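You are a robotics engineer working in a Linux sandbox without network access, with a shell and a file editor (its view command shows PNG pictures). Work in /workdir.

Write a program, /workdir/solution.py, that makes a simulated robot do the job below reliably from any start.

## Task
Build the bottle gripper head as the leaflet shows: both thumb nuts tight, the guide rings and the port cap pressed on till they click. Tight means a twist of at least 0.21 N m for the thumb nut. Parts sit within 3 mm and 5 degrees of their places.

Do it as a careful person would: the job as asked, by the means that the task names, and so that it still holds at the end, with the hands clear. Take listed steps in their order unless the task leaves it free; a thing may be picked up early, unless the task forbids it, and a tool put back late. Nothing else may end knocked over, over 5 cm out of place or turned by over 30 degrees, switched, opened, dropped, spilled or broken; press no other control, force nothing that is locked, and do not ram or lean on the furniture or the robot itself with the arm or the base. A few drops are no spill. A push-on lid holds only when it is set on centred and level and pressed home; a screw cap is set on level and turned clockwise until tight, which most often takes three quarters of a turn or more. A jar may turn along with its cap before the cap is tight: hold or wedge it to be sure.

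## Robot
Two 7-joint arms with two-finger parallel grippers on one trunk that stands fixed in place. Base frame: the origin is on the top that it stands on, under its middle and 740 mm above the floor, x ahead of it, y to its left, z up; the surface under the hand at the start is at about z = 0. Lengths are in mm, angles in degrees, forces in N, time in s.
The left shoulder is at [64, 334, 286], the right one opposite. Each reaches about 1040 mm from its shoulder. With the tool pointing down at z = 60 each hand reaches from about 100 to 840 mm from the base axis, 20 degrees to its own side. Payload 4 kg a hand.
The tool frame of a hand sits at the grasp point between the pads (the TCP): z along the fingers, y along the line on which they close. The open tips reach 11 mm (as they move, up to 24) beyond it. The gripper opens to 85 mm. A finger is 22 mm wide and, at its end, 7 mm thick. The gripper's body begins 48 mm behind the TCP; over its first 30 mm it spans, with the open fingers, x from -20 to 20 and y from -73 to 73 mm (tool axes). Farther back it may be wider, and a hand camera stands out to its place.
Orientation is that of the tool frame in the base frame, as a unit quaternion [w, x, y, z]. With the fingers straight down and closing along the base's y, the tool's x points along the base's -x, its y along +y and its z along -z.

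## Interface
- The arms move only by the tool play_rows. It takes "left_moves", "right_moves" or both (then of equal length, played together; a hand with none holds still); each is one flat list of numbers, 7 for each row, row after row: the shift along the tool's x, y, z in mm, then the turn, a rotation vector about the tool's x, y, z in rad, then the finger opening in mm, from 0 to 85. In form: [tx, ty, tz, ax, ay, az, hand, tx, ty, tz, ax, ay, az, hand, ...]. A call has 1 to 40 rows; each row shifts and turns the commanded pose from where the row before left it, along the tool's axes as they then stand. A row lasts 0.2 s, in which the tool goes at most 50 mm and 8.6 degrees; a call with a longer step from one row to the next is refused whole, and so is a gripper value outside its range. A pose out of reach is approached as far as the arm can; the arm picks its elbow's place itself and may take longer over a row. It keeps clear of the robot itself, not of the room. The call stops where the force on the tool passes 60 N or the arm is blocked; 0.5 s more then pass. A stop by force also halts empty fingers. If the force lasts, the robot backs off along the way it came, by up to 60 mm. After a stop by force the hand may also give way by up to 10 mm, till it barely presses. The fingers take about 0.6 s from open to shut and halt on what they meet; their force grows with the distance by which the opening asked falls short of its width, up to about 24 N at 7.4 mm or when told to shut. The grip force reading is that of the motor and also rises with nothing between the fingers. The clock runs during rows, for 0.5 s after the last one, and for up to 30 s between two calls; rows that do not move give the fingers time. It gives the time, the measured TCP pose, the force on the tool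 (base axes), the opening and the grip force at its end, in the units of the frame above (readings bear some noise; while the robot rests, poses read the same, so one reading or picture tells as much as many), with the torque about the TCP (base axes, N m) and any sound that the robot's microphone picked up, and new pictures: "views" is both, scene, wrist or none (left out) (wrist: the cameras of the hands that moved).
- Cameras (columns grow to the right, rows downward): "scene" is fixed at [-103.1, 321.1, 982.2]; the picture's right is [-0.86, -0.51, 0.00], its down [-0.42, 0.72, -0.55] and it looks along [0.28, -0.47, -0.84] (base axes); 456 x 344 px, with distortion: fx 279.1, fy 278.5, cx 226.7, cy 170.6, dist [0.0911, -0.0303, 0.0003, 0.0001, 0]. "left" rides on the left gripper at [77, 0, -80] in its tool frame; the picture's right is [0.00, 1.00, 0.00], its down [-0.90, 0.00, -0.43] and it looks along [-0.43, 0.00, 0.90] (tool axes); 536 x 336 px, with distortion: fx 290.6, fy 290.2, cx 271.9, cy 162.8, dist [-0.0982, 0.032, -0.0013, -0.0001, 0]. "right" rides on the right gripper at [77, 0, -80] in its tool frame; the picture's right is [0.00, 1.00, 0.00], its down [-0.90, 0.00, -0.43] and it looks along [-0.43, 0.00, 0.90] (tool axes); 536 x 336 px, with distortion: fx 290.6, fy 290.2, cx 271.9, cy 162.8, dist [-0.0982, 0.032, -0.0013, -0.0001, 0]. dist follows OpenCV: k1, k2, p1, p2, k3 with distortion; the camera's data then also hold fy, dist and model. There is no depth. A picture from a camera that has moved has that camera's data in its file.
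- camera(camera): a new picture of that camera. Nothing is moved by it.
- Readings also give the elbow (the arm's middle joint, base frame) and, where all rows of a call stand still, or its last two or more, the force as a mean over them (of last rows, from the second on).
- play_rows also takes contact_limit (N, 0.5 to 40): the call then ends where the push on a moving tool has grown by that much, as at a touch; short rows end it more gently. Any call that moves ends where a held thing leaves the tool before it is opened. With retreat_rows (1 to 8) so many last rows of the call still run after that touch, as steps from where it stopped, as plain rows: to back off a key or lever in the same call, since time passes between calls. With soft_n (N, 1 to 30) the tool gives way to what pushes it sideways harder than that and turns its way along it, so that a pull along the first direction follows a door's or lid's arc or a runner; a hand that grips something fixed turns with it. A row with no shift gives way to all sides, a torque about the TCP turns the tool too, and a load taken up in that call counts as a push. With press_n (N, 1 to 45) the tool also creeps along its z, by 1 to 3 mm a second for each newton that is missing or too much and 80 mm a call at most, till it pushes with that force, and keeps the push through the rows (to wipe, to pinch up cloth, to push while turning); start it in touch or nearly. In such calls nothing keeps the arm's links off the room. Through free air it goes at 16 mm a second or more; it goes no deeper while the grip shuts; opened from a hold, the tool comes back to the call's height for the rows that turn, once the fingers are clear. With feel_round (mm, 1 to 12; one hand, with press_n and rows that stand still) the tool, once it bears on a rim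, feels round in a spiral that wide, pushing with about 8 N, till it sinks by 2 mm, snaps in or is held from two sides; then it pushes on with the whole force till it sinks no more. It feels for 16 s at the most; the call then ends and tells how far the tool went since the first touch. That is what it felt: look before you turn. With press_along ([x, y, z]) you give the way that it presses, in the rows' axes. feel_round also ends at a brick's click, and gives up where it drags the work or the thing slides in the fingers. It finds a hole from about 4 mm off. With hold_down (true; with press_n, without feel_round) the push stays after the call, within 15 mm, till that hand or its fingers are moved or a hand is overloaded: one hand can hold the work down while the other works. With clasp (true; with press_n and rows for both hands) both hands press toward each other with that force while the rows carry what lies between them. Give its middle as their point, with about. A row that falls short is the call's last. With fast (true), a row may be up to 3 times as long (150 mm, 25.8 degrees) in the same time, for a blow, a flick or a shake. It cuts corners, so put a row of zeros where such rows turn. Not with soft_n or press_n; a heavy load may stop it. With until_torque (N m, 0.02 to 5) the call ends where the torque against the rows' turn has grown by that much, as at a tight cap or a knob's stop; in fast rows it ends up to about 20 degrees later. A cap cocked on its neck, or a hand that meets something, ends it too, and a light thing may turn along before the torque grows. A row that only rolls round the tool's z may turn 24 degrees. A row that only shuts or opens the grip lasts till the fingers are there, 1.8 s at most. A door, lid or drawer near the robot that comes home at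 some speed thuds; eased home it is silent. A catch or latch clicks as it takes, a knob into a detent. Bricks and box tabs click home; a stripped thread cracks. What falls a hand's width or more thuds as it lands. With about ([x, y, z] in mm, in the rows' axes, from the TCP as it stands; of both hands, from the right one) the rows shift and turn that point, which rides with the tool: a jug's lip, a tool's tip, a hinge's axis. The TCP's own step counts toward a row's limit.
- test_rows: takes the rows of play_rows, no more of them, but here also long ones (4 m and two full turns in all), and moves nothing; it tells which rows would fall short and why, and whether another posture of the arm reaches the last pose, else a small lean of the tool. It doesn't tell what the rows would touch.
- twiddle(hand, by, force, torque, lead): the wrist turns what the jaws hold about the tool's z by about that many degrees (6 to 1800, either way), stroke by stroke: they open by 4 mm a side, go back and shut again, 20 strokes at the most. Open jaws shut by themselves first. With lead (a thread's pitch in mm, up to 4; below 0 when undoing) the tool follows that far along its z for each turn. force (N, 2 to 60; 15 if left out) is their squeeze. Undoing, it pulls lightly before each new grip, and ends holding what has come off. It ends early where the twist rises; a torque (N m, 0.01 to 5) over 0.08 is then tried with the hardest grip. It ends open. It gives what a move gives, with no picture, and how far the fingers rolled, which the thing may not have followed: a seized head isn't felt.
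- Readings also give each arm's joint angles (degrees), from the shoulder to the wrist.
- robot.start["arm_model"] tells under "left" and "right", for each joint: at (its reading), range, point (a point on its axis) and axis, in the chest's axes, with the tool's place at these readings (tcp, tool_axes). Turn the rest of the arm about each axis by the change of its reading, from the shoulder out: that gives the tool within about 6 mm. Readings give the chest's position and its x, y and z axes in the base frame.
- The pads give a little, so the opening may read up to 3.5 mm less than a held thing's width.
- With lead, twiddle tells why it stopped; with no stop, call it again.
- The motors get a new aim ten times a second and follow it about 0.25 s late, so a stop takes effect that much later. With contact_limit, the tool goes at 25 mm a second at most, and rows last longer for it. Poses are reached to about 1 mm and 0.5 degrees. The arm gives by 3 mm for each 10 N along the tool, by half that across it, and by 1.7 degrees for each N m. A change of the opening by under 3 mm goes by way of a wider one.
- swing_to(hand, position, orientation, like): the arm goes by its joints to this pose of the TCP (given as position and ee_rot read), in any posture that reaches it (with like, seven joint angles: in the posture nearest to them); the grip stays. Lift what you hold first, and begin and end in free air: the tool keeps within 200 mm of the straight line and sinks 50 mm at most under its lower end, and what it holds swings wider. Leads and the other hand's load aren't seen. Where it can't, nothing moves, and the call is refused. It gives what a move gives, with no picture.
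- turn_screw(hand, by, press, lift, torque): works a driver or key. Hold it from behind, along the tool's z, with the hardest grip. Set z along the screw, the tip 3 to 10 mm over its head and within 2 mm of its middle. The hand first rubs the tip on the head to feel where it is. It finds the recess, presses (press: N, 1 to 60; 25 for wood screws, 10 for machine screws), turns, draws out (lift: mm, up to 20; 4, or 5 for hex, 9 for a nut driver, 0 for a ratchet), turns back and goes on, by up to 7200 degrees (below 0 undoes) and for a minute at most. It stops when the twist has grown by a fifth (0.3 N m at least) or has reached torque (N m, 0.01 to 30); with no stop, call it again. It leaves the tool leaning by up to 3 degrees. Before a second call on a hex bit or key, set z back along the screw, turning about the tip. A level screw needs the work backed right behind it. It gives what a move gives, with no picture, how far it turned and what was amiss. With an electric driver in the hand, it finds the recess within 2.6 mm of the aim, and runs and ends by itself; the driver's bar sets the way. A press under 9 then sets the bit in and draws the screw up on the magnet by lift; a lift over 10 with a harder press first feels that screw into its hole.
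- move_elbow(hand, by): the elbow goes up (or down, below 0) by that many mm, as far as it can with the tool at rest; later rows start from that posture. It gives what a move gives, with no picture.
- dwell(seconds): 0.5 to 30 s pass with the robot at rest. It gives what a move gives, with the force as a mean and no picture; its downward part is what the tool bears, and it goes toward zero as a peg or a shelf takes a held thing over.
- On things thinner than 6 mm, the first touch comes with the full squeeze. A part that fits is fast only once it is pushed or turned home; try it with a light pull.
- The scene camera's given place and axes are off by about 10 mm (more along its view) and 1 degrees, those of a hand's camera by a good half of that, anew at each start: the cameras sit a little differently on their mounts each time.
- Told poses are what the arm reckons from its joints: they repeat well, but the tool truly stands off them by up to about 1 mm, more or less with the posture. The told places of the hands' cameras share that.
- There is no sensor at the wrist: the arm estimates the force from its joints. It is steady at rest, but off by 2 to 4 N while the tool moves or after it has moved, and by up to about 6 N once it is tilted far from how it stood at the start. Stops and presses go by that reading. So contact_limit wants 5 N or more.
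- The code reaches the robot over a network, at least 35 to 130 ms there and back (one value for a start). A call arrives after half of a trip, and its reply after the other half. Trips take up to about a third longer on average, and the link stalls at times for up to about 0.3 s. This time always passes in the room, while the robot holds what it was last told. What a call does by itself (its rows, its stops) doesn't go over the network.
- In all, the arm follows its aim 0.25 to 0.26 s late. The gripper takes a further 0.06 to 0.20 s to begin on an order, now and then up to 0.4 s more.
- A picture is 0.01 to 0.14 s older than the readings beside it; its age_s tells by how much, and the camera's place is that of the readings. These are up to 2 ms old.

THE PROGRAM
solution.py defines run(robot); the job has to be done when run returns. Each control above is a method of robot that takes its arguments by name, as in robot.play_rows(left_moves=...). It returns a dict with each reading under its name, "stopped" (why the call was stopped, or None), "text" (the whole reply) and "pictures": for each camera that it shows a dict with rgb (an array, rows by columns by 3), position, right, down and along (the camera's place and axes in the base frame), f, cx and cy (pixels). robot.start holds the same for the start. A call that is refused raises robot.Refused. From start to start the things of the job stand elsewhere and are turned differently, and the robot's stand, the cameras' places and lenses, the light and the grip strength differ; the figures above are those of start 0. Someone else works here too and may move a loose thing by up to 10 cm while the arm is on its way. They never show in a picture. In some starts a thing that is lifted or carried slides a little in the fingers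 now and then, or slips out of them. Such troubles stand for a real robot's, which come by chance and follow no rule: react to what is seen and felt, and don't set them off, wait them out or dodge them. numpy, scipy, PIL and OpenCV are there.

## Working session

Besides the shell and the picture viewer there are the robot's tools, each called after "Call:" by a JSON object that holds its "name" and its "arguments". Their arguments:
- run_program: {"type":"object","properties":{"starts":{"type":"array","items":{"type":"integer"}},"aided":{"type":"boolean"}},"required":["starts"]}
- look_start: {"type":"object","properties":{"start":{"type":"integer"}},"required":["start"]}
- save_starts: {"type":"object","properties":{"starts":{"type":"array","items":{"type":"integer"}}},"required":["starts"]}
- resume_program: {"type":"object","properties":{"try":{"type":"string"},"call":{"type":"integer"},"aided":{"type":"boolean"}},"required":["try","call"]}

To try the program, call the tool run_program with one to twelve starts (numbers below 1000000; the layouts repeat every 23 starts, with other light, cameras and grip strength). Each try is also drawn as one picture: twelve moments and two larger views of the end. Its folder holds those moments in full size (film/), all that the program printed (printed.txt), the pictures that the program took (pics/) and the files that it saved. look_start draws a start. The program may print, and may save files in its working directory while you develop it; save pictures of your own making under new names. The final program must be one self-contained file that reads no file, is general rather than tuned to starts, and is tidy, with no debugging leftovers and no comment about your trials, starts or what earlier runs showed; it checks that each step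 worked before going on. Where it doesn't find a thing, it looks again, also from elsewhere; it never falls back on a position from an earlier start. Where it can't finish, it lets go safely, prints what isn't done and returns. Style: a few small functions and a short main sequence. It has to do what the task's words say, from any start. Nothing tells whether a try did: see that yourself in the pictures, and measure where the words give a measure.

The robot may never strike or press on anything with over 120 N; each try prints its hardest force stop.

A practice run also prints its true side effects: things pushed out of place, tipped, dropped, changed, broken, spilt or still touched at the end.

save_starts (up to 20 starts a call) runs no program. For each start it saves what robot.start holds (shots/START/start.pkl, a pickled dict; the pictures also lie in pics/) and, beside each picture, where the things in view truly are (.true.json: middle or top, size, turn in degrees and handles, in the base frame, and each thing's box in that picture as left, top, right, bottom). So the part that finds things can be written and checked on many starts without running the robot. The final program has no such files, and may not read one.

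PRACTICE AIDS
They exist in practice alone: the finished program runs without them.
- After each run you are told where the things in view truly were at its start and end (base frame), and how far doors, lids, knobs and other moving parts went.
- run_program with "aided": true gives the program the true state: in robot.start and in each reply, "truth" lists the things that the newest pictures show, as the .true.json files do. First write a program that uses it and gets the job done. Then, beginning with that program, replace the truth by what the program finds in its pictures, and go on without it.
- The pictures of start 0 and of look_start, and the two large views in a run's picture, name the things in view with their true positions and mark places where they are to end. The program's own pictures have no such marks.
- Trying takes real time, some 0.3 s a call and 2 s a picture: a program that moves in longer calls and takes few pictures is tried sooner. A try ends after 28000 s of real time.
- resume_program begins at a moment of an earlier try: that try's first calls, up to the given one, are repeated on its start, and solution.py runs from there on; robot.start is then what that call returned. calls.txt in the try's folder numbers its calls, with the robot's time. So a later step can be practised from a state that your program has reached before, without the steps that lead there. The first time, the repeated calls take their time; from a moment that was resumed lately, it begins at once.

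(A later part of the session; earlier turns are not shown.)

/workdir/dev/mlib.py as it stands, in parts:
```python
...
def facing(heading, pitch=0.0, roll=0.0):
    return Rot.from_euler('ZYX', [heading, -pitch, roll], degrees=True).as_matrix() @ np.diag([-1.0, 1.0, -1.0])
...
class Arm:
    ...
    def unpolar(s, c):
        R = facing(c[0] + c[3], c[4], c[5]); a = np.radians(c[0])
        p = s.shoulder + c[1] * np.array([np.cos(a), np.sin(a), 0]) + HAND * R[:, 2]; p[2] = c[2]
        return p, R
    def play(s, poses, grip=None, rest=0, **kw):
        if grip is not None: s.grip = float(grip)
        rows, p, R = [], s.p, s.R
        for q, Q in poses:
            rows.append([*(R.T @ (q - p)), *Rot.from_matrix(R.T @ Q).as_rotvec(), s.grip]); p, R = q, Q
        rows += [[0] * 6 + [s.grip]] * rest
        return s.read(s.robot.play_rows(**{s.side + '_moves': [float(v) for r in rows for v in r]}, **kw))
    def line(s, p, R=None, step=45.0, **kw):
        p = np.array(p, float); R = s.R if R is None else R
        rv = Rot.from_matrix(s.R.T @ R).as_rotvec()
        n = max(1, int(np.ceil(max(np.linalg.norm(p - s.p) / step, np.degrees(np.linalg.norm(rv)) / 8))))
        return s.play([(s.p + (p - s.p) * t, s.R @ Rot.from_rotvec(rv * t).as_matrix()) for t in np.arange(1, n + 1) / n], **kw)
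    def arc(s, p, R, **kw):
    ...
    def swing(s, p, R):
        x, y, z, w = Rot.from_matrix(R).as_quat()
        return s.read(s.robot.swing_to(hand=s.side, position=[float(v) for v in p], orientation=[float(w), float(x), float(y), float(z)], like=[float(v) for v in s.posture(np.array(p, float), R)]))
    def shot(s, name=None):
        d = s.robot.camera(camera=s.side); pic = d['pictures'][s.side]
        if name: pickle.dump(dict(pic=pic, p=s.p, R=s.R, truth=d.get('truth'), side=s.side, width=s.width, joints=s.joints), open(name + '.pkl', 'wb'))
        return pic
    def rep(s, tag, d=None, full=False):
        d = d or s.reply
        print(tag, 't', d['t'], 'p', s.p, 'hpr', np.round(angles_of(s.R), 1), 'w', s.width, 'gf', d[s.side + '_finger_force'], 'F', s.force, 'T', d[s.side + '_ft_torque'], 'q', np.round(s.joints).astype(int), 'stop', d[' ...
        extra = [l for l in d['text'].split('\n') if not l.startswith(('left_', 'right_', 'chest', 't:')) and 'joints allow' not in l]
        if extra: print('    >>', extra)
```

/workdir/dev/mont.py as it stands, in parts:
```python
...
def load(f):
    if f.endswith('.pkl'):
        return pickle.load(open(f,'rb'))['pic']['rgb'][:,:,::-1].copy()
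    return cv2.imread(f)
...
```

```bash
cd /workdir && ls && ls dev runs && cat dev/mlib.py
```

```text
dev
pics
runs
shots
solution.py
start0
view
dev:
cal3.npy
d2.py
d3.py
dim.py
g2.py
geo.py
mlib.py
mont.py
plib.py
probe1.py
probe2.py
probe3.py
truth.json

runs:
002_start1
004_start3
005_start3
006_start18
006_start3
006_start8
007_start0
007_start1
007_start10
007_start11
007_start2
007_start4
007_start5
007_start6
007_start7
007_start9
008_start12
008_start13
008_start14
008_start15
008_start16
008_start17
008_start19
008_start20
008_start21
008_start22
import numpy as np, cv2, pickle, time
from scipy.spatial.transform import Rotation as Rot

UPPER, FORE, HAND = 421.0, 314.0, 310.0
def wrap(a): return (a + 180.0) % 360.0 - 180.0
def facing(heading, pitch=0.0, roll=0.0):
    return Rot.from_euler('ZYX', [heading, -pitch, roll], degrees=True).as_matrix() @ np.diag([-1.0, 1.0, -1.0])
def angles_of(R):
    h, p, r = Rot.from_matrix(R @ np.diag([-1.0, 1.0, -1.0])).as_euler('ZYX', degrees=True)
    return h, -p, r

class Arm:
    def __init__(s, robot, side):
        s.robot, s.side, s.sign = robot, side, 1 if side == 'left' else -1
        s.shoulder = np.array([60.0, 330.0 * s.sign, 286.0])
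        s.grip = 85.0
        s.read(robot.start)
    def read(s, d):
        s.reply = d
        w, x, y, z = d[s.side + '_ee_rot']
        s.p = np.array(d[s.side + '_position'], float); s.R = Rot.from_quat([x, y, z, w]).as_matrix()
        s.width = d[s.side + '_grip_width']; s.force = np.array(d[s.side + '_ft_force']); s.joints = d[s.side + '_joint angles']
        return d
    def posture(s, p, R):
        w = p - HAND * R[:, 2] - s.shoulder
        az = np.arctan2(w[1], w[0])
        bend = np.arccos(np.clip((w @ w - UPPER ** 2 - FORE ** 2) / (2 * UPPER * FORE), -1, 1))
        lean = np.arctan2(np.hypot(w[0], w[1]), w[2]) - np.arctan2(FORE * np.sin(bend), UPPER + FORE * np.cos(bend))
        a, b, c = (Rot.from_euler('ZY', [az, lean + bend]).inv() * Rot.from_matrix(R)).as_euler('ZYZ', degrees=True)
        return np.array([-s.sign * np.degrees(az), np.degrees(lean), 0, np.degrees(bend), s.sign * a, b, s.sign * wrap(c - 180)])
    def polar(s, p, R):
        w = p - HAND * R[:, 2] - s.shoulder
        az = np.degrees(np.arctan2(w[1], w[0])); h, pitch, roll = angles_of(R)
        return np.array([az, np.hypot(w[0], w[1]), p[2], (h - az) % 360, pitch, roll])
    def unpolar(s, c):
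        R = facing(c[0] + c[3], c[4], c[5]); a = np.radians(c[0])
        p = s.shoulder + c[1] * np.array([np.cos(a), np.sin(a), 0]) + HAND * R[:, 2]; p[2] = c[2]
        return p, R
    def play(s, poses, grip=None, rest=0, **kw):
        if grip is not None: s.grip = float(grip)
        rows, p, R = [], s.p, s.R
        for q, Q in poses:
            rows.append([*(R.T @ (q - p)), *Rot.from_matrix(R.T @ Q).as_rotvec(), s.grip]); p, R = q, Q
        rows += [[0] * 6 + [s.grip]] * rest
        return s.read(s.robot.play_rows(**{s.side + '_moves': [float(v) for r in rows for v in r]}, **kw))
    def line(s, p, R=None, step=45.0, **kw):
        p = np.array(p, float); R = s.R if R is None else R
        rv = Rot.from_matrix(s.R.T @ R).as_rotvec()
        n = max(1, int(np.ceil(max(np.linalg.norm(p - s.p) / step, np.degrees(np.linalg.norm(rv)) / 8))))
        return s.play([(s.p + (p - s.p) * t, s.R @ Rot.from_rotvec(rv * t).as_matrix()) for t in np.arange(1, n + 1) / n], **kw)
    def arc(s, p, R, **kw):
        for _ in range(3):
            a, b = s.polar(s.p, s.R), s.polar(np.array(p, float), R)
            fine = [s.unpolar(a + (b - a) * t) for t in np.linspace(0, 1, 11)]
            n = max(max(np.linalg.norm(q - p0) / 45, np.degrees(Rot.from_matrix(R0.T @ Q).magnitude()) / 8) for (p0, R0), (q, Q) in zip(fine, fine[1:]))
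            n = max(1, int(np.ceil(10 * n)))
            d = s.play([s.unpolar(a + (b - a) * t) for t in (np.arange(1, n + 1) / n)[:40]], **kw)
            if n <= 40 or d['stopped']: break
        return d
    def swing(s, p, R):
        x, y, z, w = Rot.from_matrix(R).as_quat()
        return s.read(s.robot.swing_to(hand=s.side, position=[float(v) for v in p], orientation=[float(w), float(x), float(y), float(z)], like=[float(v) for v in s.posture(np.array(p, float), R)]))
    def shot(s, name=None):
        d = s.robot.camera(camera=s.side); pic = d['pictures'][s.side]
        if name: pickle.dump(dict(pic=pic, p=s.p, R=s.R, truth=d.get('truth'), side=s.side, width=s.width, joints=s.joints), open(name + '.pkl', 'wb'))
        return pic
    def rep(s, tag, d=None, full=False):
        d = d or s.reply
        print(tag, 't', d['t'], 'p', s.p, 'hpr', np.round(angles_of(s.R), 1), 'w', s.width, 'gf', d[s.side + '_finger_force'], 'F', s.force, 'T', d[s.side + '_ft_torque'], 'q', np.round(s.joints).astype(int), 'stop', d['stopped'])
        extra = [l for l in d['text'].split('\n') if not l.startswith(('left_', 'right_', 'chest', 't:')) and 'joints allow' not in l]
        if extra: print('    >>', extra)
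```

```bash
cd /workdir && cat dev/probe3.py dev/geo.py dev/dim.py dev/mont.py
```

```text
SURVEY = [(-25, 400, 470, 180, -45), (-55, 400, 480, 180, -15), (-45, 420, 420, 255, 0), (-20, 380, 450, 180, -15), (-10, 400, 430, 95, 0), (25, 330, 480, 180, -20), (65, 380, 470, 180, -8), (100, 330, 450, 130, -5)]
def spot(A, c):
    az, r, z, rel, pitch = c
    return A.unpolar([az * A.sign, r, z, rel if A.sign > 0 else 360 - rel, pitch, 0])
def run(robot):
    t0 = time.time()
    arms = [Arm(robot, 'left'), Arm(robot, 'right')]
    for A in arms:
        A.line([A.p[0] - 20, A.p[1], max(A.p[2], 370)])
    L, R = arms
    R.swing(*spot(R, SURVEY[-1]))
    L.swing(*spot(L, SURVEY[0]))
    for A in arms:
        seq = SURVEY if A is L else SURVEY[::-1]
        for i, c in enumerate(seq):
            p, Q = spot(A, c)
            A.arc(p, Q); A.shot(f's{A.side[0]}{i}')
    print('real', time.time() - t0)
import numpy as np, cv2, pickle, glob
from scipy.spatial.transform import Rotation as Rot
from scipy.optimize import least_squares
class V:
    def __init__(s, f):
        d = pickle.load(open(f,'rb')); s.d=d; p=d['pic']; s.name=f.split('/')[-1][:-4]
        s.rgb=p['rgb']; s.K=np.array([[p['f'],0,p['cx']],[0,p['fy'],p['cy']],[0,0,1]]); s.dist=np.array(p['dist'])
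        M=np.array([p['right'],p['down'],p['along']]).T; u,_,vt=np.linalg.svd(M); s.R0=u@vt; s.c0=np.array(p['position']); s.set(np.zeros(6))
    def set(s,x):
        s.R=s.R0@Rot.from_rotvec(x[3:6]).as_matrix(); s.c=s.c0+s.R0@x[:3]
    def proj(s,P):
        q=(np.atleast_2d(P)-s.c)@s.R; x=q[:,0]/q[:,2]; y=q[:,1]/q[:,2]; k1,k2,p1,p2,_=s.dist; r=x*x+y*y; g=1+k1*r+k2*r*r
        return np.c_[s.K[0,0]*(x*g+2*p1*x*y+p2*(r+2*x*x))+s.K[0,2], s.K[1,1]*(y*g+p1*(r+2*y*y)+2*p2*x*y)+s.K[1,2]]
    def norm(s,uv):
        return cv2.undistortPoints(np.array(uv,float).reshape(-1,1,2),s.K,s.dist).reshape(-1,2)
    def ray(s,uv):
        n=s.norm(uv); d=np.c_[n,np.ones(len(n))]@s.R.T; return d/np.linalg.norm(d,axis=1)[:,None]
    def hit(s,uv,z):
        d=s.ray(uv); return s.c+d*((z-s.c[2])/d[:,2])[:,None]
def calib(vs):
    sift=cv2.SIFT_create(contrastThreshold=0.008)
    F=[]
    for v in vs:
        g=cv2.cvtColor(v.rgb,cv2.COLOR_RGB2GRAY); m=np.full(g.shape,255,np.uint8); m[205:,:185]=0; m[205:,355:]=0
        k,d=sift.detectAndCompute(g,m); F.append((np.array([a.pt for a in k])-0.25,d))
    pairs=[]
    for i in range(len(vs)):
        for j in range(i):
            if np.linalg.norm(vs[i].c-vs[j].c)<20: continue
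            m=cv2.BFMatcher().knnMatch(F[i][1],F[j][1],k=2); m=[a for a,b in m if a.distance<0.75*b.distance]
            if len(m)<5: continue
            a=vs[i].norm(F[i][0][[x.queryIdx for x in m]]); b=vs[j].norm(F[j][0][[x.trainIdx for x in m]])
            pairs.append([i,j,np.c_[a,np.ones(len(a))],np.c_[b,np.ones(len(b))]])
    def res1(p):
        i,j,a,b=p; A=a@vs[i].R.T; B=b@vs[j].R.T; t=vs[j].c-vs[i].c
        na=np.cross(B,t); nb=np.cross(A,t)
        return 290*np.sum(A*na,1)/np.sqrt(np.sum(na**2,1)+np.sum(nb**2,1))
    def res(x):
        for v in vs: v.set(x)
        return np.concatenate([res1(p) for p in pairs])
    x=np.zeros(6)
    for th in (12,4,1.5,1.0):
        res(x)
        for p in pairs:
            k=np.abs(res1(p))<th*1.5; p[2]=p[2][k]; p[3]=p[3][k]
        r=least_squares(res,x,loss='cauchy',f_scale=th/3,x_scale=[1,1,1,.005,.005,.005]); x=r.x
        print(th,len(r.fun),np.round(x[:3],2),np.round(np.degrees(x[3:]),3),np.median(np.abs(r.fun)))
    print('sd',np.sqrt(np.diag(np.linalg.inv(r.jac.T@r.jac)))*0.3*[1,1,1,57,57,57])
    res(x); return x
if __name__=='__main__':
    L=[V(f) for f in sorted(glob.glob('runs/005_start3/[ml]*.pkl')+glob.glob('runs/004_start3/*.pkl'))]
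    xl=calib(L)
    R=[V(f) for f in sorted(glob.glob('runs/005_start3/r*.pkl'))]
    xr=calib(R)
    np.save('dev/cal3.npy',np.array([xl,xr]))
"""dev only: fit free dimensions of lathe/box models to many views"""
import sys; sys.path.insert(0,'dev')
from g2 import *
TH=np.linspace(0,2*np.pi,40,endpoint=False)
def lathe_pts(prof,o,cam):
    P=[];T=[]
    for r,z in prof:
        if abs(r)<1e-6: continue
        P.append(np.c_[r*np.cos(TH),r*np.sin(TH),z+0*TH]+o); T.append(np.c_[-np.sin(TH),np.cos(TH),0*TH])
    c=cam-o; d=np.hypot(c[0],c[1]); az=np.arctan2(c[1],c[0])
    for (r0,z0),(r1,z1) in zip(prof[:-1],prof[1:]):
        if r0==r1 and r0>0:
            for sg in (1,-1):
                a=az+sg*np.arccos(min(1,r0/max(d,1e-3))); z=np.linspace(z0,z1,10)[1:-1]
                P.append(np.c_[r0*np.cos(a)+0*z,r0*np.sin(a)+0*z,z]+o); T.append(np.tile([0,0,1.],(8,1)))
    return np.vstack(P),np.vstack(T)
def lathe_in(prof,o,Q):
    q=Q-o; r=np.hypot(q[...,0],q[...,1]); z=q[...,2]; ins=np.zeros(r.shape,bool)
    pr=list(prof)+[prof[0]]
    for (r0,z0),(r1,z1) in zip(pr[:-1],pr[1:]):
        if z0!=z1: ins^=((z0>z)!=(z1>z))&(r<r0+(z-z0)*(r1-r0)/(z1-z0)-0.15)
    return ins
def box_pts(lo,hi):
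    P=[];T=[]
    for ax in range(3):
        o=[a for a in range(3) if a!=ax]
        for s0 in (lo,hi):
            for s1 in (lo,hi):
                n=20 if ax<2 else 5
                p=np.zeros((n,3)); p[:,ax]=np.linspace(lo[ax],hi[ax],n+2)[1:-1]; p[:,o[0]]=s0[o[0]]; p[:,o[1]]=s1[o[1]]; P.append(p); T.append(np.tile(np.eye(3)[ax],(n,1)))
    return np.vstack(P),np.vstack(T)
def pts(model,v):
    (o,R),shapes=model; cam=(v.c-o)@R; P=[];T=[]
    for s in shapes:
        p,t=lathe_pts(s[1],np.array(s[2],float),cam) if s[0]=='l' else box_pts(s[1],s[2]); P.append(p);T.append(t)
    return np.vstack(P),np.vstack(T),cam
def vis(model,P,cam):
    d=cam-P; d/=np.linalg.norm(d,axis=1)[:,None]; Q=P[:,None]+d[:,None]*np.r_[np.arange(1,20,.7),np.arange(20,150,2.)][None,:,None]
    h=np.zeros(len(P),bool)
    for s in model[1]:
        h|=(lathe_in(s[1],np.array(s[2],float),Q) if s[0]=='l' else np.all((Q>np.array(s[1])+.1)&(Q<np.array(s[2])-.1),-1)).any(1)
    return ~h
def search(v,uv,n,k):
    s=np.arange(-k-1,k+1.01,.25); g=(uv[:,None]+n[:,None]*s[None,:,None]).astype(np.float32)
    if not hasattr(v,'im'): v.im=cv2.GaussianBlur(v.rgb.astype(np.float32),(0,0),.6)
    pr=cv2.remap(v.im,g[...,0],g[...,1],cv2.INTER_CUBIC); G=np.linalg.norm(pr[:,4:]-pr[:,:-4],axis=2); s=s[2:-2]
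    pk=(G[:,1:-1]>=G[:,:-2])&(G[:,1:-1]>=G[:,2:]); sc=np.where(pk,G[:,1:-1]*np.exp(-.5*(s[1:-1]/(k*.7))**2),0); i=sc.argmax(1)+1; a=np.arange(len(i))
    l,m,r=G[a,i-1],G[a,i],G[a,i+1]; off=s[i]+.25*np.clip(.5*(l-r)/np.minimum(l-2*m+r,-1e-6),-.5,.5)
    return off,np.clip((sc.max(1)-4)/20,0,1)
def fit(mk,x0,vs,ks=(5,3,2,1.5,1.5),sd=3.0):
    names=list(x0); x=np.array([x0[n] for n in names],float); xi=x.copy()
    M=lambda x: mk(**dict(zip(names,x)))
    for k in ks:
        obs=[]; m=M(x); o,R=m[0]
        for v in vs:
            P,T,cam=pts(m,v); W=P@R.T+o; uv=v.proj(W); n=v.proj(W+T@R.T*.1)-uv; n=n[:,::-1]*[1,-1]/(np.linalg.norm(n,axis=1)[:,None]+1e-9)
            q=(W-v.c)@v.R
            ok=vis(m,P,cam)&(q[:,2]>30)&(np.abs(q[:,0]/q[:,2])<1.1)&(uv[:,0]>4)&(uv[:,0]<531)&(uv[:,1]>4)&(uv[:,1]<331)&(W[:,2]>.05)
            if not getattr(v,'nof',0): ok&=~((uv[:,1]>212)&(np.abs(uv[:,0]-272)>88))
            if ok.sum()<3: continue
            off,w=search(v,uv[ok],n[ok],k); obs.append((v,ok,uv[ok]+n[ok]*off[:,None],n[ok],w))
        def res(x):
            m=M(x); o,R=m[0]
            return np.concatenate([np.sum((v.proj(pts(m,v)[0][ok]@R.T+o)-t)*n,1)*w for v,ok,t,n,w in obs]+[(x-xi)/sd*.3])
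        r=least_squares(res,x,loss='cauchy',f_scale=max(.3,k/5),max_nfev=8); x=r.x
    print({n:round(float(a),2) for n,a in zip(names,x)},'med',np.median(np.abs(r.fun)).round(2))
    return M(x),obs
def draw(m,obs,z=4,size=None,n=12,cols=4,cell=440):
    o,R=m[0]; ims=[]
    for v,ok,t,nn,w in obs[:n]:
        uv=v.proj(pts(m,v)[0][ok]@R.T+o); c=(uv.min(0)+uv.max(0))/2; z=cell/((uv.max(0)-uv.min(0)).max()+16)
        A=np.array([[z,0,cell/2-z*c[0]],[0,z,cell/2-z*c[1]]]); im=cv2.warpAffine((255*(v.rgb/255.)**.7).astype(np.uint8),A,(cell,cell),flags=cv2.INTER_CUBIC)
        for p in uv: cv2.circle(im,tuple(int(round(a)) for a in A@[*p,1]),1,(0,255,255),-1)
        cv2.putText(im,v.name,(2,12),0,.45,(255,0,0)); ims.append(im)
    while len(ims)%cols: ims.append(np.zeros_like(ims[0]))
    return np.vstack([np.hstack(ims[i:i+cols]) for i in range(0,len(ims),cols)])
def pose(x,y,yaw,z=0): return np.array([x,y,z]),Rot.from_euler('z',yaw,degrees=True).as_matrix()
def manifold(x,y,yaw,top,L,W,px,nr,nh,sx,sr,sh,tr,th,py,pw,pl,pz,ph,fx,fw,fy,fz):
    S=[('b',(-L,-W,top-24),(L,W,top)),('b',(-pw,-pl,pz-14),(pw,-W,pz))]
    for a in (-px,0,px): S.append(('l',[(0,top),(nr,top),(nr,nh),(0,nh)],(a,0,0)))
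    for a in (-sx,sx): S.append(('l',[(0,top),(sr,top),(sr,sh),(tr,sh),(tr,th),(0,th)],(a,0,0)))
    S.append(('l',[(0,pz),(nr,pz),(nr,ph),(0,ph)],(0,-py,0)))
    for a in (-fx,fx): S.append(('b',(a-fw,-fy,0),(a+fw,fy,fz)))
    return pose(x,y,yaw),S
if __name__=='__main__':
    vs=[ld(n) for n in 'm00 m01 m02 m05 m06 m07 m08 m09 m10 m11 top0 top1 top2 top3 top4'.split()]
    x0=dict(x=263,y=-99,yaw=-90,top=50,L=165,W=29,px=80,nr=5,nh=72,sx=144,sr=8,sh=63,tr=3.8,th=81,py=58,pw=14,pl=74,pz=42,ph=58,fx=125,fw=12,fy=57,fz=3)
    m,obs=fit(manifold,x0,vs)
    cv2.imwrite('view/a.png',draw(m,[obs[i] for i in (0,4,5,6,8,11)],cols=3,cell=620)[:,:,::-1])
import sys, cv2, numpy as np, pickle, glob
def load(f):
    if f.endswith('.pkl'):
        return pickle.load(open(f,'rb'))['pic']['rgb'][:,:,::-1].copy()
    return cv2.imread(f)
def mont(out, files, cols=3, scale=1.0, rot=False):
    ims=[]
    for f in files:
        im=load(f)
        if rot: im=im[::-1,::-1].copy()
        im=cv2.resize(im,(int(536*scale),int(336*scale)),interpolation=cv2.INTER_CUBIC)
        cv2.putText(im,f.split('/')[-1].split('.')[0],(3,14),0,0.5,(0,0,255),1)
        ims.append(im)
    while len(ims)%cols: ims.append(np.zeros_like(ims[0]))
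    cv2.imwrite(out,np.vstack([np.hstack(ims[i:i+cols]) for i in range(0,len(ims),cols)]))
if __name__=='__main__':
    mont(sys.argv[1], sys.argv[5:], int(sys.argv[2]), float(sys.argv[3]), sys.argv[4]=='r')
```

```bash
cd /workdir && cat dev/g2.py && python3 - <<'E'
import json
t=json.load(open('dev/truth.json'))
print(type(t), list(t)[:3])
k=list(t)[3]
print(json.dumps(t[k])[:1500])
E
ls runs/006_start3 runs/006_start3/pics | head -60; python3 dev/mont.py view/a.png 4 0.9 r runs/006_start3/s[lr]?.pkl
```

```text
import sys; sys.path.insert(0,'dev')
from geo import *
cal=np.load('dev/cal3.npy')
def ld(n):
    f=glob.glob(f'runs/00[45]_start3/{n}.pkl')[0]; v=V(f); v.set(cal[1] if n[0]=='r' else cal[0]); return v
def plane(v,o,a,b,ra,rb,s):
    A,B=np.meshgrid(np.arange(*ra,1/s),np.arange(*rb,1/s)); P=np.array(o)+A[...,None]*np.array(a)+B[...,None]*np.array(b)
    uv=v.proj(P.reshape(-1,3)).reshape(*A.shape,2).astype(np.float32)
    return cv2.remap(v.rgb,uv[...,0],uv[...,1],cv2.INTER_CUBIC)
def grid(im,ra,rb,s,st=10):
    im=im.copy(); o=im.copy()
    for a in range(int(np.ceil(ra[0]/st))*st,int(ra[1]),st):
        x=int((a-ra[0])*s); cv2.line(o,(x,0),(x,im.shape[0]),(0,255,255),1)
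    for b in range(int(np.ceil(rb[0]/st))*st,int(rb[1]),st):
        y=int((b-rb[0])*s); cv2.line(o,(0,y),(im.shape[1],y),(0,255,255),1)
    im=cv2.addWeighted(im,.75,o,.25,0)
    for a in range(int(np.ceil(ra[0]/st/2))*st*2,int(ra[1]),st*2): cv2.putText(im,str(a),(int((a-ra[0])*s),10),0,.35,(255,0,0))
    for b in range(int(np.ceil(rb[0]/st))*st,int(rb[1]),st): cv2.putText(im,str(b),(0,int((b-rb[0])*s)),0,.35,(255,0,0))
    return im
if __name__=='__main__':
    ims=[]
    for n in ['m07','m08']:
        ims.append(grid(plane(ld(n),(246,0,0),(0,-1,0),(0,0,-1),(-90,280),(-100,-30),4.5),(-90,280),(-100,-30),4.5))
    ims.append(grid(plane(ld('m00'),(0,0,50),(0,-1,0),(-1,0,0),(-90,280),(-300,-150),4.5),(-90,280),(-300,-150),4.5))
    cv2.imwrite('view/a.png',np.vstack(ims)[:,:,::-1])
<class 'dict'> ['0', '1', '2']
[{"name": "buffer ring", "centre": [180.0, 265.0, 4.0], "size": [40.0, 38.0, 8.0], "yaw": 107.0, "tilt": 0, "foot_top_z": [0.0, 8.0]}, {"name": "gripper bell", "centre": [172.0, -55.0, 35.0], "size": [55.0, 55.0, 70.0], "yaw": -14.0, "tilt": 0, "foot_top_z": [0.0, 70.0]}, {"name": "rubber liner", "centre": [18.0, -476.0, 26.0], "size": [37.0, 37.0, 51.0], "yaw": -127.0, "tilt": 0, "foot_top_z": [0.0, 51.0]}, {"name": "buffer ring", "centre": [179.0, 398.0, 4.0], "size": [40.0, 38.0, 8.0], "yaw": 176.0, "tilt": 0, "foot_top_z": [0.0, 8.0]}, {"name": "gripper bell", "centre": [209.0, 157.0, 35.0], "size": [55.0, 55.0, 70.0], "yaw": -178.0, "tilt": 0, "foot_top_z": [0.0, 70.0]}, {"name": "rubber liner", "centre": [378.0, -212.0, 26.0], "size": [37.0, 37.0, 51.0], "yaw": -90.0, "tilt": 0, "foot_top_z": [0.0, 51.0]}, {"name": "buffer ring", "centre": [323.0, -39.0, 4.0], "size": [40.0, 38.0, 8.0], "yaw": 70.0, "tilt": 0, "foot_top_z": [0.0, 8.0]}, {"name": "gripper bell",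 "centre": [64.0, 115.0, 35.0], "size": [55.0, 55.0, 70.0], "yaw": 53.0, "tilt": 0, "foot_top_z": [0.0, 70.0]}, {"name": "rubber liner", "centre": [373.0, -494.0, 26.0], "size": [37.0, 37.0, 51.0], "yaw": 148.0, "tilt": 0, "foot_top_z": [0.0, 51.0]}, {"name": "clamp plate", "centre": [404.0, 22.0, 17.0], "size": [330.0, 58.0, 6.0], "yaw": -91.0, "tilt": 0, "foot_top_z": [14.0, 20.0]}, {"name": "guide ring", "centre": [117.0, -239.0, 10.0], "size": [55.0, 55.0, 20.0], "yaw": -169.0, "tilt": 0, "foot_top_z": [0.0, 2
runs/006_start3:
calls.txt
film
film.png
pics
printed.txt
sl0.pkl
sl1.pkl
sl2.pkl
sl3.pkl
sl4.pkl
sl5.pkl
sl6.pkl
sl7.pkl
solution.py
sr0.pkl
sr1.pkl
sr2.pkl
sr3.pkl
sr4.pkl
sr5.pkl
sr6.pkl
sr7.pkl

runs/006_start3/pics:
000_left.json
000_left.png
000_right.json
000_right.png
000_scene.json
000_scene.png
008_left.json
008_left.png
010_left.json
010_left.png
013_left.json
013_left.png
015_left.json
015_left.png
017_left.json
017_left.png
020_left.json
020_left.png
022_left.json
022_left.png
024_left.json
024_left.png
026_right.json
026_right.png
029_right.json
029_right.png
031_right.json
031_right.png
034_right.json
034_right.png
036_right.json
036_right.png
039_right.json
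039_right.png
041_right.json
```

View /workdir/view/a.png

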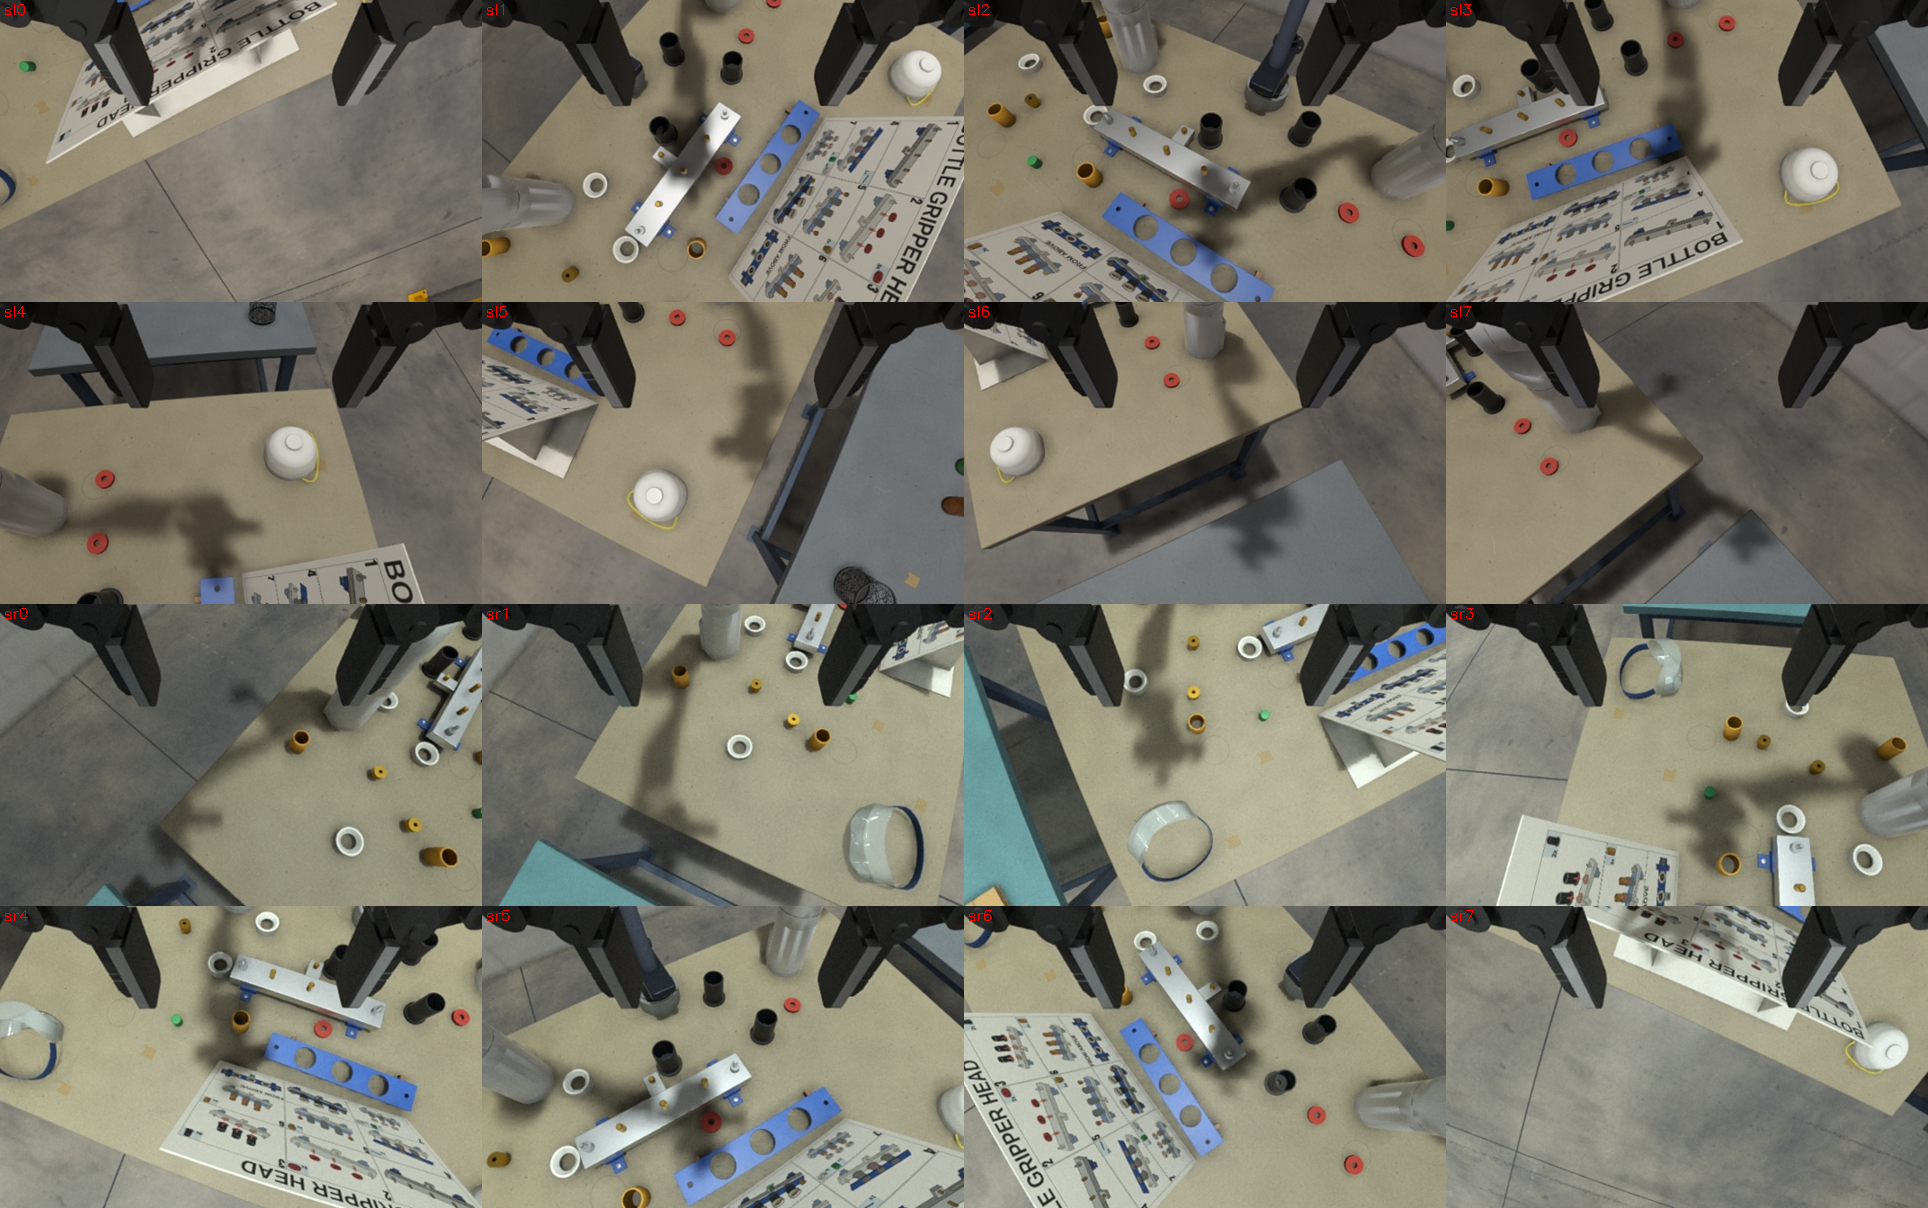

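```bash
cd /workdir && python3 - <<'E'
import json,numpy as np
t=json.load(open('dev/truth.json'))
for o in sorted(t['3'],key=lambda o:o['name']):
    c=np.array(o['centre']); print(o['name'],c,o['yaw'],'rL %.0f rR %.0f'%(np.hypot(c[0]-60,c[1]-330),np.hypot(c[0]-60,c[1]+330)))
for k in ('2','6','16'):
    print(k,[(o['name'],o['centre'][:2]) for o in sorted(t[k],key=lambda o:o['name']) if sum(p['name']==o['name'] for p in t[k])>{'thumb nut':2,'port cap':1,'clamp plate':1,'leaflet':1,'dust mask':1,'safety goggles':1}.get(o['name'],3)])
E
cat runs/006_start3/calls.txt | head -20; cat dev/plib.py | head -60
```

```text
buffer ring [180. 265.   4.] 107.0 rL 136 rR 607
buffer ring [179. 398.   4.] 176.0 rL 137 rR 738
buffer ring [323. -39.   4.] 70.0 rL 453 rR 392
clamp plate [404.  22.  17.] -91.0 rL 462 rR 492
dust mask [580. 420.  32.] -96.0 rL 528 rR 913
gripper bell [172. -55.  35.] -14.0 rL 401 rR 297
gripper bell [209. 157.  35.] -178.0 rL 228 rR 509
gripper bell [ 64. 115.  35.] 53.0 rL 215 rR 445
guide ring [ 117. -239.   10.] -169.0 rL 572 rR 107
guide ring [ 217. -579.   10.] -96.0 rL 922 rR 294
guide ring [ 257. -305.   10.] -104.0 rL 665 rR 199
leaflet [555. -15. 133.] -88.0 rL 603 rR 587
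port cap [ 416. -347.   12.] 169.0 rL 765 rR 356
rubber liner [  18. -476.   26.] -127.0 rL 807 rR 152
rubber liner [ 378. -212.   26.] -90.0 rL 628 rR 339
rubber liner [ 373. -494.   26.] 148.0 rL 881 rR 353
thumb nut [ 192. -419.   14.] 143.0 rL 761 rR 159
thumb nut [ 304. -471.   14.] -156.0 rL 837 rR 282
2 []
6 []
16 []
1 1.0 s play_rows
2 2.1 s play_rows
3 7.7 s swing_to
4 15.8 s swing_to
5 16.6 s play_rows
6 16.7 s camera
7 19.1 s play_rows
8 19.2 s camera
9 22.0 s play_rows
10 22.1 s camera
11 24.1 s play_rows
12 24.2 s camera
13 26.8 s play_rows
14 26.9 s camera
15 30.7 s play_rows
16 30.8 s camera
17 32.8 s play_rows
18 32.9 s camera
19 34.7 s play_rows
20 34.8 s camera
import numpy as np, cv2, pickle, time
from scipy.spatial.transform import Rotation as Rot

CAM_AT = np.array([77.0, 0.0, -80.0])
def quat_to_R(q): return Rot.from_quat([q[1], q[2], q[3], q[0]]).as_matrix()
def R_to_quat(R):
    x, y, z, w = Rot.from_matrix(R).as_quat(); return [float(w), float(x), float(y), float(z)]
def down(yaw=0.0, pitch=0.0):
    """tool down; camera looks toward heading yaw; pitch leans fingers forward"""
    return (Rot.from_euler('z', yaw, degrees=True) * Rot.from_euler('y', 180 - pitch, degrees=True)).as_matrix()

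class Arm:
    def __init__(s, robot, side):
        s.r, s.side = robot, side
        s.take(robot.start); s.p = s.mp.copy(); s.R = s.mR.copy(); s.g = 85.0
    def take(s, d):
        s.last = d
        s.mp = np.array(d[s.side + '_position'], float); s.mR = quat_to_R(d[s.side + '_ee_rot'])
        s.w = d[s.side + '_grip_width']; s.f = np.array(d[s.side + '_ft_force'])
    def rows(s, p, R, g, step=45, turn=8):
        rv = Rot.from_matrix(s.R.T @ R).as_rotvec()
        n = max(1, int(np.ceil(max(np.linalg.norm(p - s.p) / step, np.degrees(np.linalg.norm(rv)) / turn))))
        out = []; Rc = s.R
        for i in range(n):
            out.append(list(Rc.T @ (p - s.p) / n) + list(rv / n) + [g])
            Rc = Rc @ Rot.from_rotvec(rv / n).as_matrix()
        return out
    def play(s, rows, **kw):
        d = s.r.play_rows(**{s.side + '_moves': [float(v) for r in rows for v in r]}, **kw)
        s.take(d); return d
    def go(s, p=None, R=None, g=None, step=45, turn=8, hold=0, **kw):
        p = s.p if p is None else np.array(p, float); R = s.R if R is None else R; g = s.g if g is None else g
        rows = s.rows(p, R, g, step, turn) + [[0] * 6 + [g]] * hold
        for i in range(0, len(rows), 40):
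            d = s.play(rows[i:i + 40], **kw)
            if d['stopped']: break
        s.g = g
        if d['stopped']: s.p, s.R = s.mp.copy(), s.mR.copy()
        else: s.p, s.R = p, R
        return d
    def cam_to(s, cam, yaw, pitch, **kw):
        R = down(yaw, pitch); return s.go(np.array(cam) - R @ CAM_AT, R, **kw)
    def shot(s, name=None):
        d = s.r.camera(camera=s.side); pic = d['pictures'][s.side]
        if name:
            pickle.dump(dict(pic=pic, p=s.mp, R=s.mR, truth=d.get('truth')), open(name + '.pkl', 'wb'))
        return pic
```

```bash
cd /workdir && cat > dev/xlib.py <<'E'
np.set_printoptions(precision=1, suppress=True)
def tips(w): return 11 + np.sqrt(57.15 ** 2 - (37.6 - (85 - w) / 2) ** 2) - 43.04
def tcp_for(point, R, w, side=0.0):
    """tool pose so that the tip's middle (shifted by side along tool x) lies at point"""
    return np.array(point, float) - R @ [side, 0, tips(w)]
def up(A, z): return A.line([A.p[0], A.p[1], z])
def over(A, p, R, z=230):
    if A.p[2] < z - 5: up(A, z)
    A.arc([p[0], p[1], z], R)
MC = np.array([264.8, -100.6])
def site(x, y=0): return MC + np.array([y, -x])
def pick(A, xy, w, ztip, heading, pitch=0, side=0, squeeze=None, tag=''):
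    R = facing(heading, pitch); p = tcp_for([*xy, ztip], R, w, side)
    over(A, p, R); A.line(p + [0, 0, 80], R, grip=w + 22); A.line(p + [0, 0, 15], R); A.line(p, R, contact_limit=8); A.rep('down')
    A.play([], grip=0 if squeeze is None else w - squeeze, rest=3); A.rep('grip')
    up(A, A.p[2] + 100)
    if tag: A.shot(tag + '_held')
def put(A, xy, w, ztip, heading, pitch=0, side=0, clear=30, tag='', **kw):
    R = facing(heading, pitch); p = tcp_for([*xy, ztip], R, w, side)
    over(A, p, R); A.line(p + [0, 0, clear], R); A.line(p + [0, 0, clear], R)
    if tag: A.shot(tag + '_hover')
    A.line(p - [0, 0, 3], R, step=4, **(kw or dict(contact_limit=8))); print('aim', p); A.rep('put')
    return p
def release(A, w, tag=''):
    A.play([], grip=w + 14, rest=2); up(A, A.p[2] + 70)
    if tag: A.shot(tag + '_after')
E
cat > dev/x1.py <<'E'
def run(robot):
    L, R = Arm(robot, 'left'), Arm(robot, 'right')
    for A in (L, R): A.line([A.p[0] - 20, A.p[1], max(A.p[2], 370)])
    R.swing(*R.unpolar([-20, 330, 350, 180, 0, 0])); L.swing(*L.unpolar([20, 330, 350, 180, 0, 0]))
    pick(R, (323, -39), 40, 1.5, 180, tag='ring0'); put(R, site(82.5), 40, 46.5, 180, tag='ring0'); release(R, 40, 'ring0')
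    over(R, *R.unpolar([-20, 330, 350, 180, 0, 0]))
    pick(L, (180, 265), 40, 3.5, 152, -24, side=-6, tag='ring1'); put(L, site(0), 40, 48.5, 120, -24, side=-6, tag='ring1'); release(L, 40, 'ring1')
    pick(L, (179, 398), 40, 3.5, 210, -24, side=-6, tag='ring2'); put(L, site(-82.5), 40, 48.5, 120, -24, side=-6, tag='ring2'); release(L, 40, 'ring2')
E
python3 - <<'E'
import sys; sys.path.insert(0,'dev')
from mlib import *
np.set_printoptions(precision=2,suppress=True)
print(facing(180,-24)); print(facing(180,24))
E
```

```text
[[ 0.91 -0.    0.41]
 [-0.   -1.   -0.  ]
 [ 0.41  0.   -0.91]]
[[ 0.91 -0.   -0.41]
 [-0.   -1.    0.  ]
 [-0.41  0.   -0.91]]
```

```bash
cd /workdir && sed -i 's/-24, side/24, side/g' dev/x1.py && cat dev/mlib.py dev/xlib.py dev/x1.py > solution.py
```

```text
(no output)
```

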